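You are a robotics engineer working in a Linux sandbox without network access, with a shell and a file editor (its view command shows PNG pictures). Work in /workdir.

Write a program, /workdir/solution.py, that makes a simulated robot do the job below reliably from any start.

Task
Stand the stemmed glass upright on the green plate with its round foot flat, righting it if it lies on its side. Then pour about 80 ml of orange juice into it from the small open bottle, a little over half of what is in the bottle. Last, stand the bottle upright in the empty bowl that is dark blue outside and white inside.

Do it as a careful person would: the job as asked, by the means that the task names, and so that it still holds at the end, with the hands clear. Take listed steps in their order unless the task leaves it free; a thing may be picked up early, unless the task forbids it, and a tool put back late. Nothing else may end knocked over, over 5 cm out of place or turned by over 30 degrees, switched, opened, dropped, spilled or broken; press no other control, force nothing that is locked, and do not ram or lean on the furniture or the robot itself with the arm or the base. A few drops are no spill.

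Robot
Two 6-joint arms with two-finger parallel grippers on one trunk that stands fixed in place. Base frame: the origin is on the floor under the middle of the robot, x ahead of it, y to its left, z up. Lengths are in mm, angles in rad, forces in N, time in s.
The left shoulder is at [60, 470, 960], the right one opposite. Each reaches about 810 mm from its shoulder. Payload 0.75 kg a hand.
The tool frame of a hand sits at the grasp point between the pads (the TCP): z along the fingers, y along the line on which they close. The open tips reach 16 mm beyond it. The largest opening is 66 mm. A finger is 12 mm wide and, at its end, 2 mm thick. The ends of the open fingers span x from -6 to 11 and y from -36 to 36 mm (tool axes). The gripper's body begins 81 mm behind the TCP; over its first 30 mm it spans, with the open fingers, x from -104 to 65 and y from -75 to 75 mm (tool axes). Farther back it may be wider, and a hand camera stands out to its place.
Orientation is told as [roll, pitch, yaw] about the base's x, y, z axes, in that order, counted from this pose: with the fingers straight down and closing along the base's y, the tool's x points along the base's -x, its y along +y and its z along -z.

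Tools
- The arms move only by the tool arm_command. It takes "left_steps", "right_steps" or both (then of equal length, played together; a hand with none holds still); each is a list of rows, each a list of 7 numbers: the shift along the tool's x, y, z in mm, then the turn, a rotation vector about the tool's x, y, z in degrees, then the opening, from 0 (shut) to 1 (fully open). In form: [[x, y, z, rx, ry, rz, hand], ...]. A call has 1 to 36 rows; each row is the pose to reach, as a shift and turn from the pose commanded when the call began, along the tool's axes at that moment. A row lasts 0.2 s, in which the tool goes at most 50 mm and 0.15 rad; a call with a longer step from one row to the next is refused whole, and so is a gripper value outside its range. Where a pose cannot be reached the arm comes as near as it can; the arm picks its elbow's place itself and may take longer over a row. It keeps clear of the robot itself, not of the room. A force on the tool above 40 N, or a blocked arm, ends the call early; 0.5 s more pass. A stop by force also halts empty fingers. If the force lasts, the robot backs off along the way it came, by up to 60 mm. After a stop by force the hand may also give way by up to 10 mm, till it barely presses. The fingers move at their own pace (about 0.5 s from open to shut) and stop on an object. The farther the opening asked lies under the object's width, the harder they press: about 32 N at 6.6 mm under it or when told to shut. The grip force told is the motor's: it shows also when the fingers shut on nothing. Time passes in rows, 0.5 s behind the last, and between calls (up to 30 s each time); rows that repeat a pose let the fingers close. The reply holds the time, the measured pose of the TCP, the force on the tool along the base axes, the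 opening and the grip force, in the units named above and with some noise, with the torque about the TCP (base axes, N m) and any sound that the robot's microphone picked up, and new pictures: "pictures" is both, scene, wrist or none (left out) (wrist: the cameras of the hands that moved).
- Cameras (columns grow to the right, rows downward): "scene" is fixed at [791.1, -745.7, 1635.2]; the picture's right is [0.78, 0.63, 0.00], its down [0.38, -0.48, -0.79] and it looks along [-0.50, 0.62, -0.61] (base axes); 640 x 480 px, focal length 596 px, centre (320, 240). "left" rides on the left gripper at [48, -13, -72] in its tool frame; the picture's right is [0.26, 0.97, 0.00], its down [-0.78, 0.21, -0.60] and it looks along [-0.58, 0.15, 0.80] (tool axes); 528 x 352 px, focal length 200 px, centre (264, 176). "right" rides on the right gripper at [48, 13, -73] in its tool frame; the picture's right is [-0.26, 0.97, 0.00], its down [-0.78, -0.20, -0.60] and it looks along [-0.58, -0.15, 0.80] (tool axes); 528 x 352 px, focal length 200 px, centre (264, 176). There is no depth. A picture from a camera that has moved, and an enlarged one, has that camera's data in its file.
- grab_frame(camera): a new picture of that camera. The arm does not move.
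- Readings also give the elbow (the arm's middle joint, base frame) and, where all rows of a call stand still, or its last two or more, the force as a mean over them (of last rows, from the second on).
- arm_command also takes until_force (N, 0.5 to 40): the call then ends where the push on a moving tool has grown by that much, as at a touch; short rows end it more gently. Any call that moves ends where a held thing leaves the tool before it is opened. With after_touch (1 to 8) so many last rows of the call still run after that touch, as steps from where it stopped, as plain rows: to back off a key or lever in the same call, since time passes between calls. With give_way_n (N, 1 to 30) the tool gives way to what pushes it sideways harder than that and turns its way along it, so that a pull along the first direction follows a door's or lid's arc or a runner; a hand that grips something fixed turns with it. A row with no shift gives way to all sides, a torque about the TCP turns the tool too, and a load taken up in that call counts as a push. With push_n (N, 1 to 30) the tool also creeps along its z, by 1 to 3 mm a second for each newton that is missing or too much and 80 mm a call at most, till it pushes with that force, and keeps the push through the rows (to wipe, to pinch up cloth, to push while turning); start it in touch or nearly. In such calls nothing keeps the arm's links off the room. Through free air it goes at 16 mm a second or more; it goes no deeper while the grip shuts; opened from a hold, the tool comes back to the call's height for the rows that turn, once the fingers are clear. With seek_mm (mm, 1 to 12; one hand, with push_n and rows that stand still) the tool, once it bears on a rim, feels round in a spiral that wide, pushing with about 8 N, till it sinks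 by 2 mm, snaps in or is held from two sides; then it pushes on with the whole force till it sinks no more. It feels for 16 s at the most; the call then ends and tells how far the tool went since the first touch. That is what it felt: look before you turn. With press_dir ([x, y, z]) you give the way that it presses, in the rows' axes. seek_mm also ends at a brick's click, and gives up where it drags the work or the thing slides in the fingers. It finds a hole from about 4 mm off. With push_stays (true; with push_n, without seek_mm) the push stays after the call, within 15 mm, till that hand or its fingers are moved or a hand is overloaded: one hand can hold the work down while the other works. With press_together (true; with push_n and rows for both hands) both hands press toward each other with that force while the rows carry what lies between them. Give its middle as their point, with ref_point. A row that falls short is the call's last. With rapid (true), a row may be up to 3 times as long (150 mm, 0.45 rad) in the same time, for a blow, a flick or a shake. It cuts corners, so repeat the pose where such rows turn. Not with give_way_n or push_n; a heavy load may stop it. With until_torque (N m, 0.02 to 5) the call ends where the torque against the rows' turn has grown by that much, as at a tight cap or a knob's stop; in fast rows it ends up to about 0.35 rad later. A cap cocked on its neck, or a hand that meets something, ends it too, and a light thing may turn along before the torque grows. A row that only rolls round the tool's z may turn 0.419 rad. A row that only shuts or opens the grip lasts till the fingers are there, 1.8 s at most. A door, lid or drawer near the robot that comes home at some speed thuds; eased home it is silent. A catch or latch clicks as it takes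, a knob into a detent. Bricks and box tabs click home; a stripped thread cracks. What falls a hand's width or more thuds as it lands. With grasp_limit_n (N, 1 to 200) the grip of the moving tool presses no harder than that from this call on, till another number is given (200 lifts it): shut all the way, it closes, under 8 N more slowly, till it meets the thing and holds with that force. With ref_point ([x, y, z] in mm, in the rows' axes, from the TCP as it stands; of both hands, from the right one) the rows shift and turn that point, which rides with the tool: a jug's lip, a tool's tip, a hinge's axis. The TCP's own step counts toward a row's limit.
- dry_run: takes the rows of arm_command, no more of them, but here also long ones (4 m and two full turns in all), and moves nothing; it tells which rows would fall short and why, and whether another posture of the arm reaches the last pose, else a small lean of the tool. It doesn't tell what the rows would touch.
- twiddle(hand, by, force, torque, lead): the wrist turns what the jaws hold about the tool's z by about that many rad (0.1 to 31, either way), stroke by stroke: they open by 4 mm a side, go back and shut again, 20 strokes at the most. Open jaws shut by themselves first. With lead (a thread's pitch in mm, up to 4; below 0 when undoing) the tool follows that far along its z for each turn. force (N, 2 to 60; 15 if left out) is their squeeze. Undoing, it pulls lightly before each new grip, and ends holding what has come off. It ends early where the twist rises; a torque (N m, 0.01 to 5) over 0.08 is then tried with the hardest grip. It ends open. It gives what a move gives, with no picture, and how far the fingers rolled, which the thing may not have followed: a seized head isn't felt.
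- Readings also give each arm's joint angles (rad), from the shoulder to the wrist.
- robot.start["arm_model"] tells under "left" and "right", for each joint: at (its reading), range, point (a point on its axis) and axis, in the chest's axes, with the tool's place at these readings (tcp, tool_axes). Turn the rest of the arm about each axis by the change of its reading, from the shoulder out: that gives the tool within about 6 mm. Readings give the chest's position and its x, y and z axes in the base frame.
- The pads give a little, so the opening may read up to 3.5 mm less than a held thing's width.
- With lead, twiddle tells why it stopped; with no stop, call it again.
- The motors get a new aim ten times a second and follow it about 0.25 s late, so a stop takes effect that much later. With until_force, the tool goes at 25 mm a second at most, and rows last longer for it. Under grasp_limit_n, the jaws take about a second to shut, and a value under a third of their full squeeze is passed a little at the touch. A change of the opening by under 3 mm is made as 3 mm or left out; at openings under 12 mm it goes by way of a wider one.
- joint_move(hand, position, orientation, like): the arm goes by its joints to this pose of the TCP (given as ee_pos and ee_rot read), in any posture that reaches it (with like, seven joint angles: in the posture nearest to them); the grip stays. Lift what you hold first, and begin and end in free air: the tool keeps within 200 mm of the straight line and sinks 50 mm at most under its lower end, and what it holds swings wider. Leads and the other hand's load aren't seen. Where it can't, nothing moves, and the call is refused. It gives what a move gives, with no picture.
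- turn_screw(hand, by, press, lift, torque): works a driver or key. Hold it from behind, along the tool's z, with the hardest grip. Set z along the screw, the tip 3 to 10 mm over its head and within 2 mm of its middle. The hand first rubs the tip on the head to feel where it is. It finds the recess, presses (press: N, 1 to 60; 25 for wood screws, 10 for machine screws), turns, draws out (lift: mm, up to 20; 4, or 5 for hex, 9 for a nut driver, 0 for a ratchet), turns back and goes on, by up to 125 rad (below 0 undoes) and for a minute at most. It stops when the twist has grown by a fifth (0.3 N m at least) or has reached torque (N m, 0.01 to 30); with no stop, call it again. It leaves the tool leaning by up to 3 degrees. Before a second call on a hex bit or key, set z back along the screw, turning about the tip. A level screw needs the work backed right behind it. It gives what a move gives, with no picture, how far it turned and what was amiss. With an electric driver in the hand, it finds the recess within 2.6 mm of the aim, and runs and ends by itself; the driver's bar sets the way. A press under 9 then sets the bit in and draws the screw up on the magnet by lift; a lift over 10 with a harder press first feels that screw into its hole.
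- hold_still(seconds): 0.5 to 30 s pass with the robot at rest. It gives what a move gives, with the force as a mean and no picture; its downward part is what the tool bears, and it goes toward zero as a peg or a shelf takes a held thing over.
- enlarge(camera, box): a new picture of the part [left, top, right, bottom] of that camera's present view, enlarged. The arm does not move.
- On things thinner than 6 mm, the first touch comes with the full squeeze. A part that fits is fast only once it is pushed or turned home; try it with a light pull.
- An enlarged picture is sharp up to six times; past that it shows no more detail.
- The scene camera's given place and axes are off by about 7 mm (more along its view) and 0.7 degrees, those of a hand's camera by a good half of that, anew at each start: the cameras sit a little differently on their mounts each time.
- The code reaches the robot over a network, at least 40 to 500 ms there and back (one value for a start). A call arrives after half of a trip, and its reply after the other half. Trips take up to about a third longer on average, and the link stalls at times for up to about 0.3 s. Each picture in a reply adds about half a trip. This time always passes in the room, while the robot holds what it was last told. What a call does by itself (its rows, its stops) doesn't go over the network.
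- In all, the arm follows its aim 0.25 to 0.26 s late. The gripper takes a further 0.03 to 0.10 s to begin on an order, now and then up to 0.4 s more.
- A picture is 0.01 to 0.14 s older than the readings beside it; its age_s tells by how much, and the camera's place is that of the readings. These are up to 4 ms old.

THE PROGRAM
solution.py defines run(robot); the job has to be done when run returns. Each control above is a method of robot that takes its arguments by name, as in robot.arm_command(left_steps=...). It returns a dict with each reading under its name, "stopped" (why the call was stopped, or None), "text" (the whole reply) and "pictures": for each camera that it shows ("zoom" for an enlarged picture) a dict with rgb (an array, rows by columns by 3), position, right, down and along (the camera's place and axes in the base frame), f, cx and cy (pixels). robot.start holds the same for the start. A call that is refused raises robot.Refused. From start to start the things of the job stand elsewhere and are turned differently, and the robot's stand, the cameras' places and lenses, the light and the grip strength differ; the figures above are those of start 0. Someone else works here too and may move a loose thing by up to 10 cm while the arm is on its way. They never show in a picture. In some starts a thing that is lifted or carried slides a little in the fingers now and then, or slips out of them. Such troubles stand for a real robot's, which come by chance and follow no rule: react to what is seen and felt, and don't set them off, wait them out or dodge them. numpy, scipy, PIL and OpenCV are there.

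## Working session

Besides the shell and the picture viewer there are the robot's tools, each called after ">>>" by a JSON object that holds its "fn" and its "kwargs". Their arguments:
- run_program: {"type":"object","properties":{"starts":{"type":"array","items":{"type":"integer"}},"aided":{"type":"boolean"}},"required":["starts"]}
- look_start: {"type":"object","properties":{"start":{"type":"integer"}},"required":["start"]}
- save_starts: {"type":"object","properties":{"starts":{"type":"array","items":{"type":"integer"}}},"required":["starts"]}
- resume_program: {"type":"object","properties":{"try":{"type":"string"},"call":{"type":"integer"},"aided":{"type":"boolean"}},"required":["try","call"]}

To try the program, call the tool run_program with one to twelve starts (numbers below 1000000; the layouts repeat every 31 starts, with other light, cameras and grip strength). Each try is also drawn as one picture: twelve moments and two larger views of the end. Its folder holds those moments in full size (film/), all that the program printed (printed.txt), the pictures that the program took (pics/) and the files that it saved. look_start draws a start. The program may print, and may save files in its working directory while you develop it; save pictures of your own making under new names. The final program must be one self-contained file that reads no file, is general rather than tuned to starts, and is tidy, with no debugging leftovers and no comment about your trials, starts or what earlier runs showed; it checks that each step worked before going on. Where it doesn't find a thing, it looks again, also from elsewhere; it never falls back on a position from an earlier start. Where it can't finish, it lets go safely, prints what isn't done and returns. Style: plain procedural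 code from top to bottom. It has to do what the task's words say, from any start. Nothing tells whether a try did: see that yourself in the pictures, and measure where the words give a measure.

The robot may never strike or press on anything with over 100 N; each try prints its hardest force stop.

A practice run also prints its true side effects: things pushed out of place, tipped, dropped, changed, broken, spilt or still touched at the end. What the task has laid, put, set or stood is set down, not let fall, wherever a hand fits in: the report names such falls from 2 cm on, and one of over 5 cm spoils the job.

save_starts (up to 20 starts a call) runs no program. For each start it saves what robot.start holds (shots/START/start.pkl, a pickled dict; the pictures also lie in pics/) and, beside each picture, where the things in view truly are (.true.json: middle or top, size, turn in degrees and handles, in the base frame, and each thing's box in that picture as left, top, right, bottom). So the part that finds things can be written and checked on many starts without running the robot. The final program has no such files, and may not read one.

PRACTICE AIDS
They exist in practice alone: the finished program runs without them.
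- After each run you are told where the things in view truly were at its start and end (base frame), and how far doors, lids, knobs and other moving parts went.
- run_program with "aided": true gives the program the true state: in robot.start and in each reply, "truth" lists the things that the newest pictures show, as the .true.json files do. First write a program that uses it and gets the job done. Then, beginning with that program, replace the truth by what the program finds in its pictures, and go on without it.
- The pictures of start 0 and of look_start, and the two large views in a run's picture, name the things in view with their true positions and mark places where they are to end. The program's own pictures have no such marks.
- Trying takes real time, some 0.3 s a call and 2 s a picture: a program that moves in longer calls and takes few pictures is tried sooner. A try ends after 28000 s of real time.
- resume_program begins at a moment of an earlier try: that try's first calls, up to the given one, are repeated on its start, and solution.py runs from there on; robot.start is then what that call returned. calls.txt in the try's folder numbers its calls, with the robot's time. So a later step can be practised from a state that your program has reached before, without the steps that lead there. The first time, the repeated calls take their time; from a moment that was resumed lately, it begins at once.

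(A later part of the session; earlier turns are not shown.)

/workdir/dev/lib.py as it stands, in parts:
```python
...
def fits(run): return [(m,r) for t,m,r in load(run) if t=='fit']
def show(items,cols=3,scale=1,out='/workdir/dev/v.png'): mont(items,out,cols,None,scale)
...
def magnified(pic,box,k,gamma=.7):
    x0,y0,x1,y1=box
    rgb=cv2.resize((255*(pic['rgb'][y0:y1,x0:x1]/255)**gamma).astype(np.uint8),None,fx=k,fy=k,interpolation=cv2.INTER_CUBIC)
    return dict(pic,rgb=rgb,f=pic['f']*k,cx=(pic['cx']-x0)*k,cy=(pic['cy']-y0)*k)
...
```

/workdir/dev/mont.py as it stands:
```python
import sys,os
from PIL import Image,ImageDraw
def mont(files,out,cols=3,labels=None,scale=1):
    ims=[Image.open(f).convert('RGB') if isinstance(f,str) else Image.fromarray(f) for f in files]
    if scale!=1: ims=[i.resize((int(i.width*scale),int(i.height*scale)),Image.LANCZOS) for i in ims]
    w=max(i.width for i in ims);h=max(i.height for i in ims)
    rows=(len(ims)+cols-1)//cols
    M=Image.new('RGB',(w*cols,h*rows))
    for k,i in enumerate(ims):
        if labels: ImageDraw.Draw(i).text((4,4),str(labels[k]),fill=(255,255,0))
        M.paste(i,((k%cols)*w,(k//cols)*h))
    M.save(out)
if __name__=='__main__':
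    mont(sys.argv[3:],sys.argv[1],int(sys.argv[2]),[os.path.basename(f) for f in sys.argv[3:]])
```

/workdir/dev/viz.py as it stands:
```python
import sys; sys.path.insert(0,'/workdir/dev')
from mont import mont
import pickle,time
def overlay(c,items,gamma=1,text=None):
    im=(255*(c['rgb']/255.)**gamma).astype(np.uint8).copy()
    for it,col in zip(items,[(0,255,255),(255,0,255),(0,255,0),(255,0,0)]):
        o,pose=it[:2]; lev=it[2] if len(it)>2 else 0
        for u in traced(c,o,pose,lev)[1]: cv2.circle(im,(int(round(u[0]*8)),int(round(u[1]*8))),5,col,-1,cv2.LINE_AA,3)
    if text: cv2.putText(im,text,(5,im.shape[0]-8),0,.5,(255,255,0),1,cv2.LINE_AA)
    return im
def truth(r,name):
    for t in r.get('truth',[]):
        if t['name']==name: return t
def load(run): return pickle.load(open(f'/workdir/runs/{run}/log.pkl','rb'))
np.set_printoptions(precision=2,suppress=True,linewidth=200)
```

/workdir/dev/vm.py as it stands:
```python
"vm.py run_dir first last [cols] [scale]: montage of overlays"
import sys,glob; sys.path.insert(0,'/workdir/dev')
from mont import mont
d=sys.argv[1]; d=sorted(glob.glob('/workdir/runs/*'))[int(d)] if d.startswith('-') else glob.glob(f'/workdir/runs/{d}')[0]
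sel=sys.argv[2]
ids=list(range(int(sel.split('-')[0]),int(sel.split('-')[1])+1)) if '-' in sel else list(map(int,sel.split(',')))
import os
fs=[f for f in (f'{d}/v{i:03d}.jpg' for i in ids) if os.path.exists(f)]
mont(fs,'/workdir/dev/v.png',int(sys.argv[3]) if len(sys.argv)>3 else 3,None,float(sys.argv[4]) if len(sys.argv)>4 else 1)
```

View /workdir/dev/v.png

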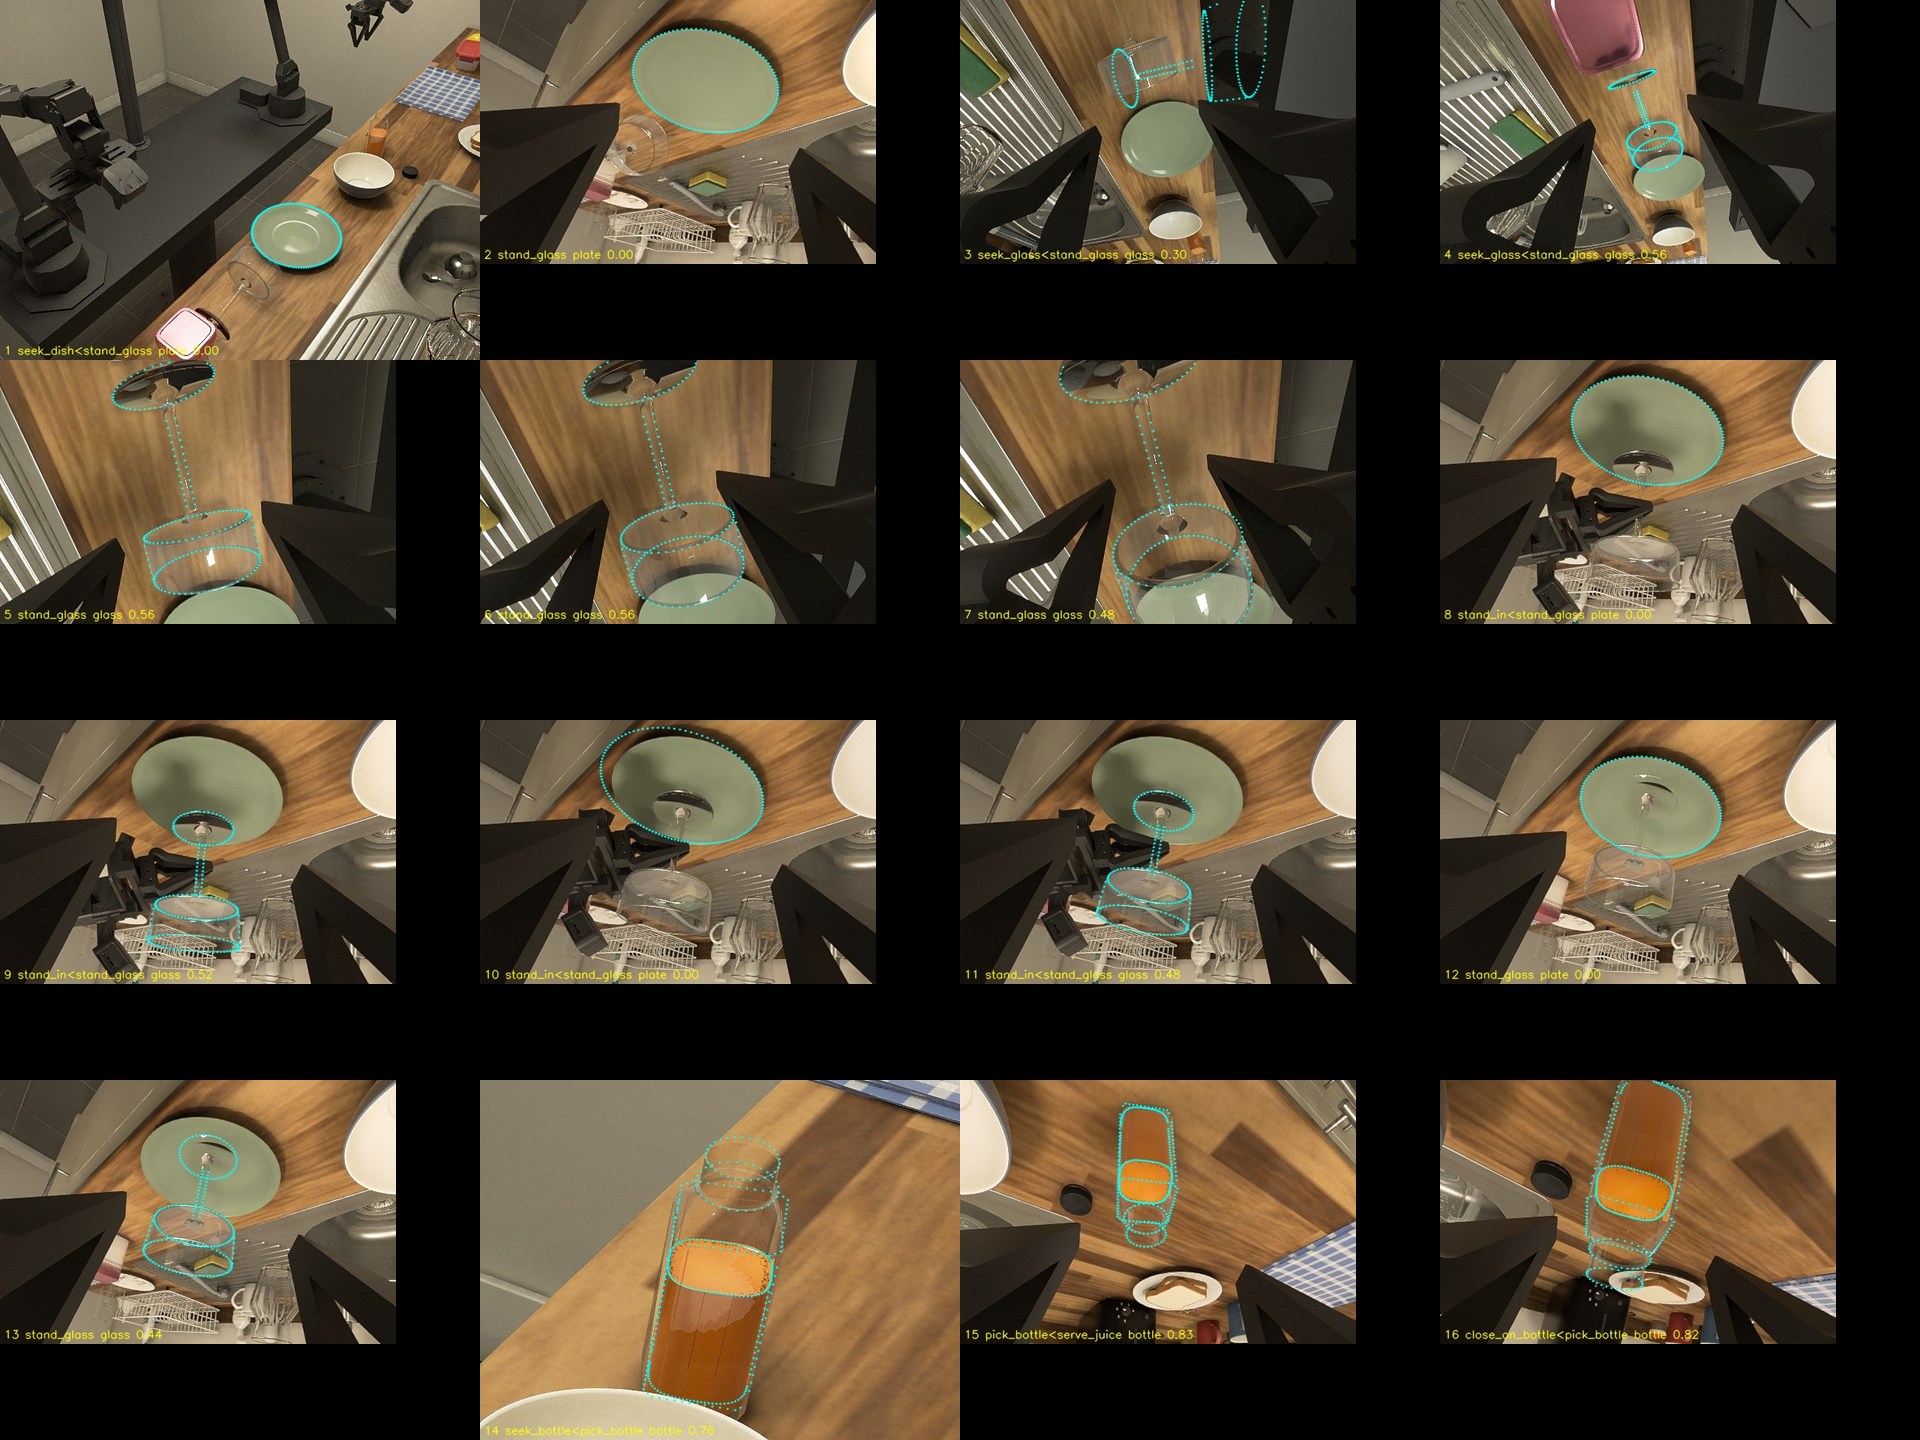

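```bash
cd /workdir; python dev/vm.py 012_start0 18,19,20,21,22,23,24,25,27,31,34,35,37,39,45,47 4 0.8
```

```text
(no output)
```

View /workdir/dev/v.png

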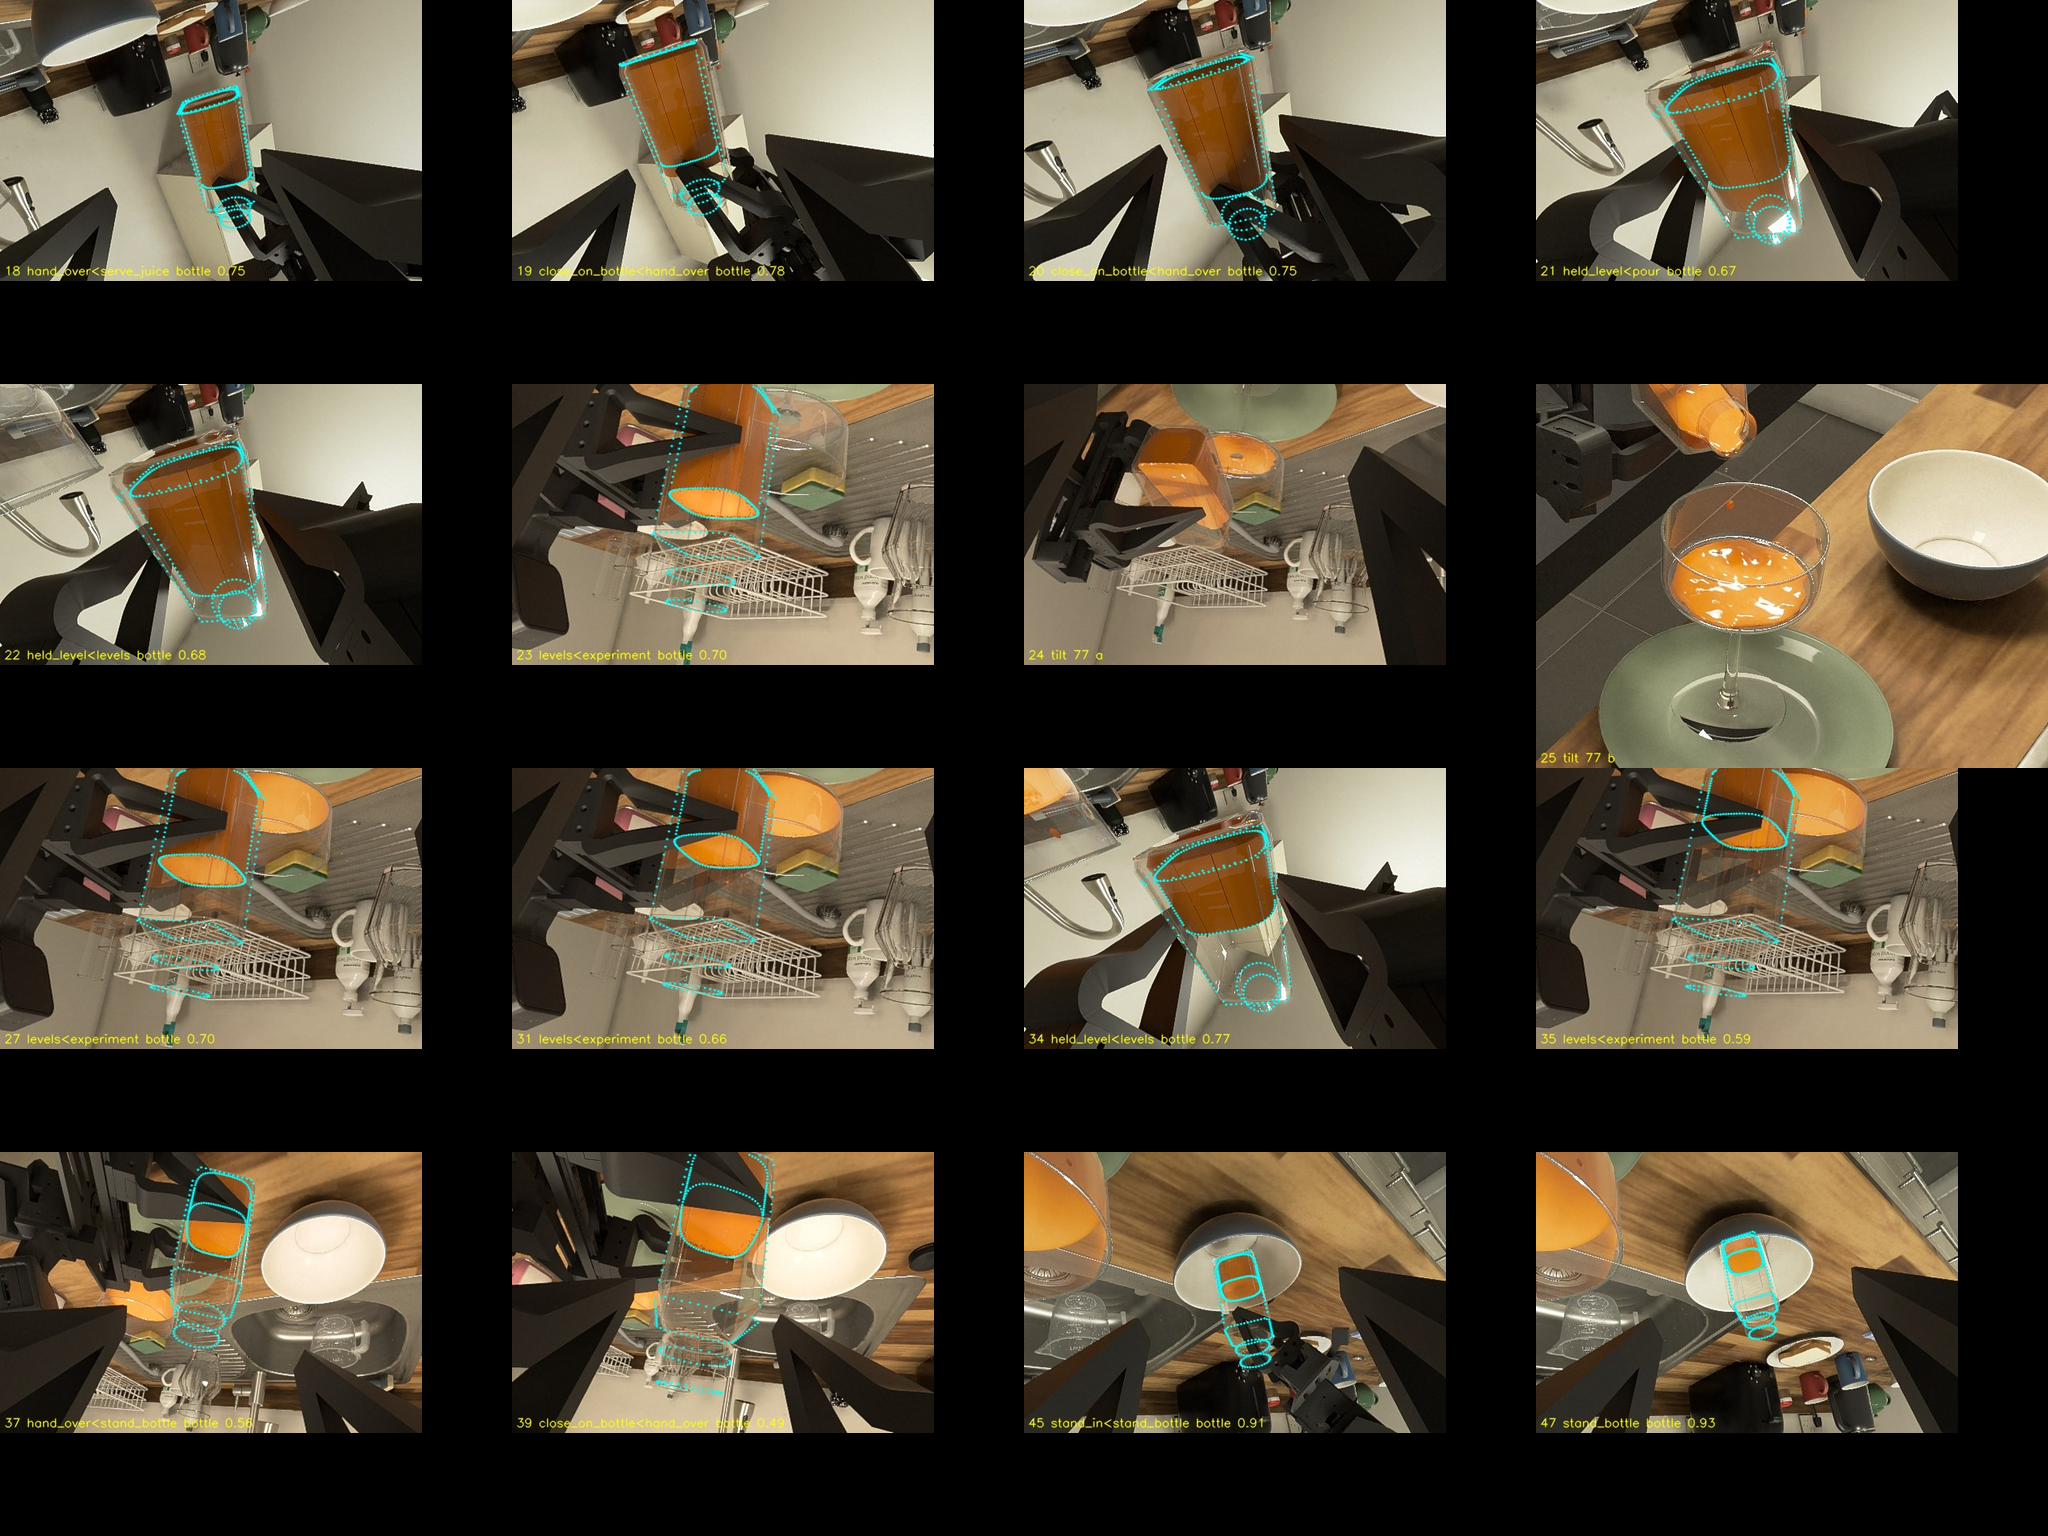

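```bash
cd /workdir; cat > dev/t.py <<'E'
import json,glob,collections,numpy as np
N=collections.defaultdict(list)
for s in range(39):
    fs=glob.glob(f'shots/{s}/**/*.true.json',recursive=True)
    seen={}
    for f in fs:
        d=json.load(open(f)); d=d if isinstance(d,list) else d.get('things',d)
        for t in d: seen[t['name']]=t
    for n,t in seen.items(): N[n].append(t)
for n,ts in N.items():
    c=np.array([t.get('centre',t.get('top')) for t in ts],float)
    print(len(ts),n,c.min(0),c.max(0),ts[0].get('size'))
E
python dev/t.py; ls shots/0 shots/0/*; grep -n "pours\|glass\|bottle" runs/012_start0/calls.txt | head -3
```

```text
38 coupe glass [ 417. -444.  948.] [ 534. -309.  958.] [106.0, 106.0, 154.0]
38 side plate [ 410. -308.  910.] [ 555. -102.  910.] [200.0, 197.0, 20.0]
38 juice bottle [347. 153. 964.] [556. 324. 964.] [49.0, 48.0, 128.0]
38 cereal bowl [365. -39. 934.] [565. 147. 934.] [150.0, 148.0, 68.0]
38 lid [ 430. -580. 1007.] [ 530. -480. 1007.] [82.0, 82.0, 18.0]
38 tea tin [ 430. -580.  956.] [ 530. -480.  956.] [74.0, 74.0, 113.0]
25 bottle cap [520. 240. 908.] [570. 290. 908.] [40.0, 39.0, 16.0]
12 tea towel [433. 720. 903.] [483. 770. 903.] None
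8 slice of bread [664. 510. 913.] [664. 510. 913.] None
8 bread plate [665. 510. 910.] [665. 510. 910.] [200.0, 197.0, 20.0]
3 sponge [ 675. -522.  914.] [ 675. -426.  914.] None
shots/0/start.pkl

shots/0:
pics
start.pkl

shots/0/pics:
000_left.json
000_left.png
000_left.true.json
000_right.json
000_right.png
000_right.true.json
000_scene.json
000_scene.png
000_scene.true.json
```

```bash
cd /workdir; cat > dev/t.py <<'E'
exec(open('/workdir/dev/lib.py').read())
F={m['v']:(m,r) for m,r in fits('012_start0')}
ims=[]
for v in (21,22,26,34):
    m,r=F[v]; p=m['picture']
    print(v,p['f'],p['cx'],p['cy'],(p['position']-r['pose'][0])@r['pose'][1])
    c=magnified(p,(90,30,350,330),3.2,1.0)
    ims.append(c['rgb'])
show(ims,2)
E
python dev/t.py
```

```text
21 200.5 264.0 176.0 [-71.61  16.45 -15.59]
22 200.5 264.0 176.0 [-70.77  18.88 -15.04]
26 200.5 264.0 176.0 [-70.46  19.4  -15.31]
34 200.5 264.0 176.0 [-70.68  19.85 -15.53]
```

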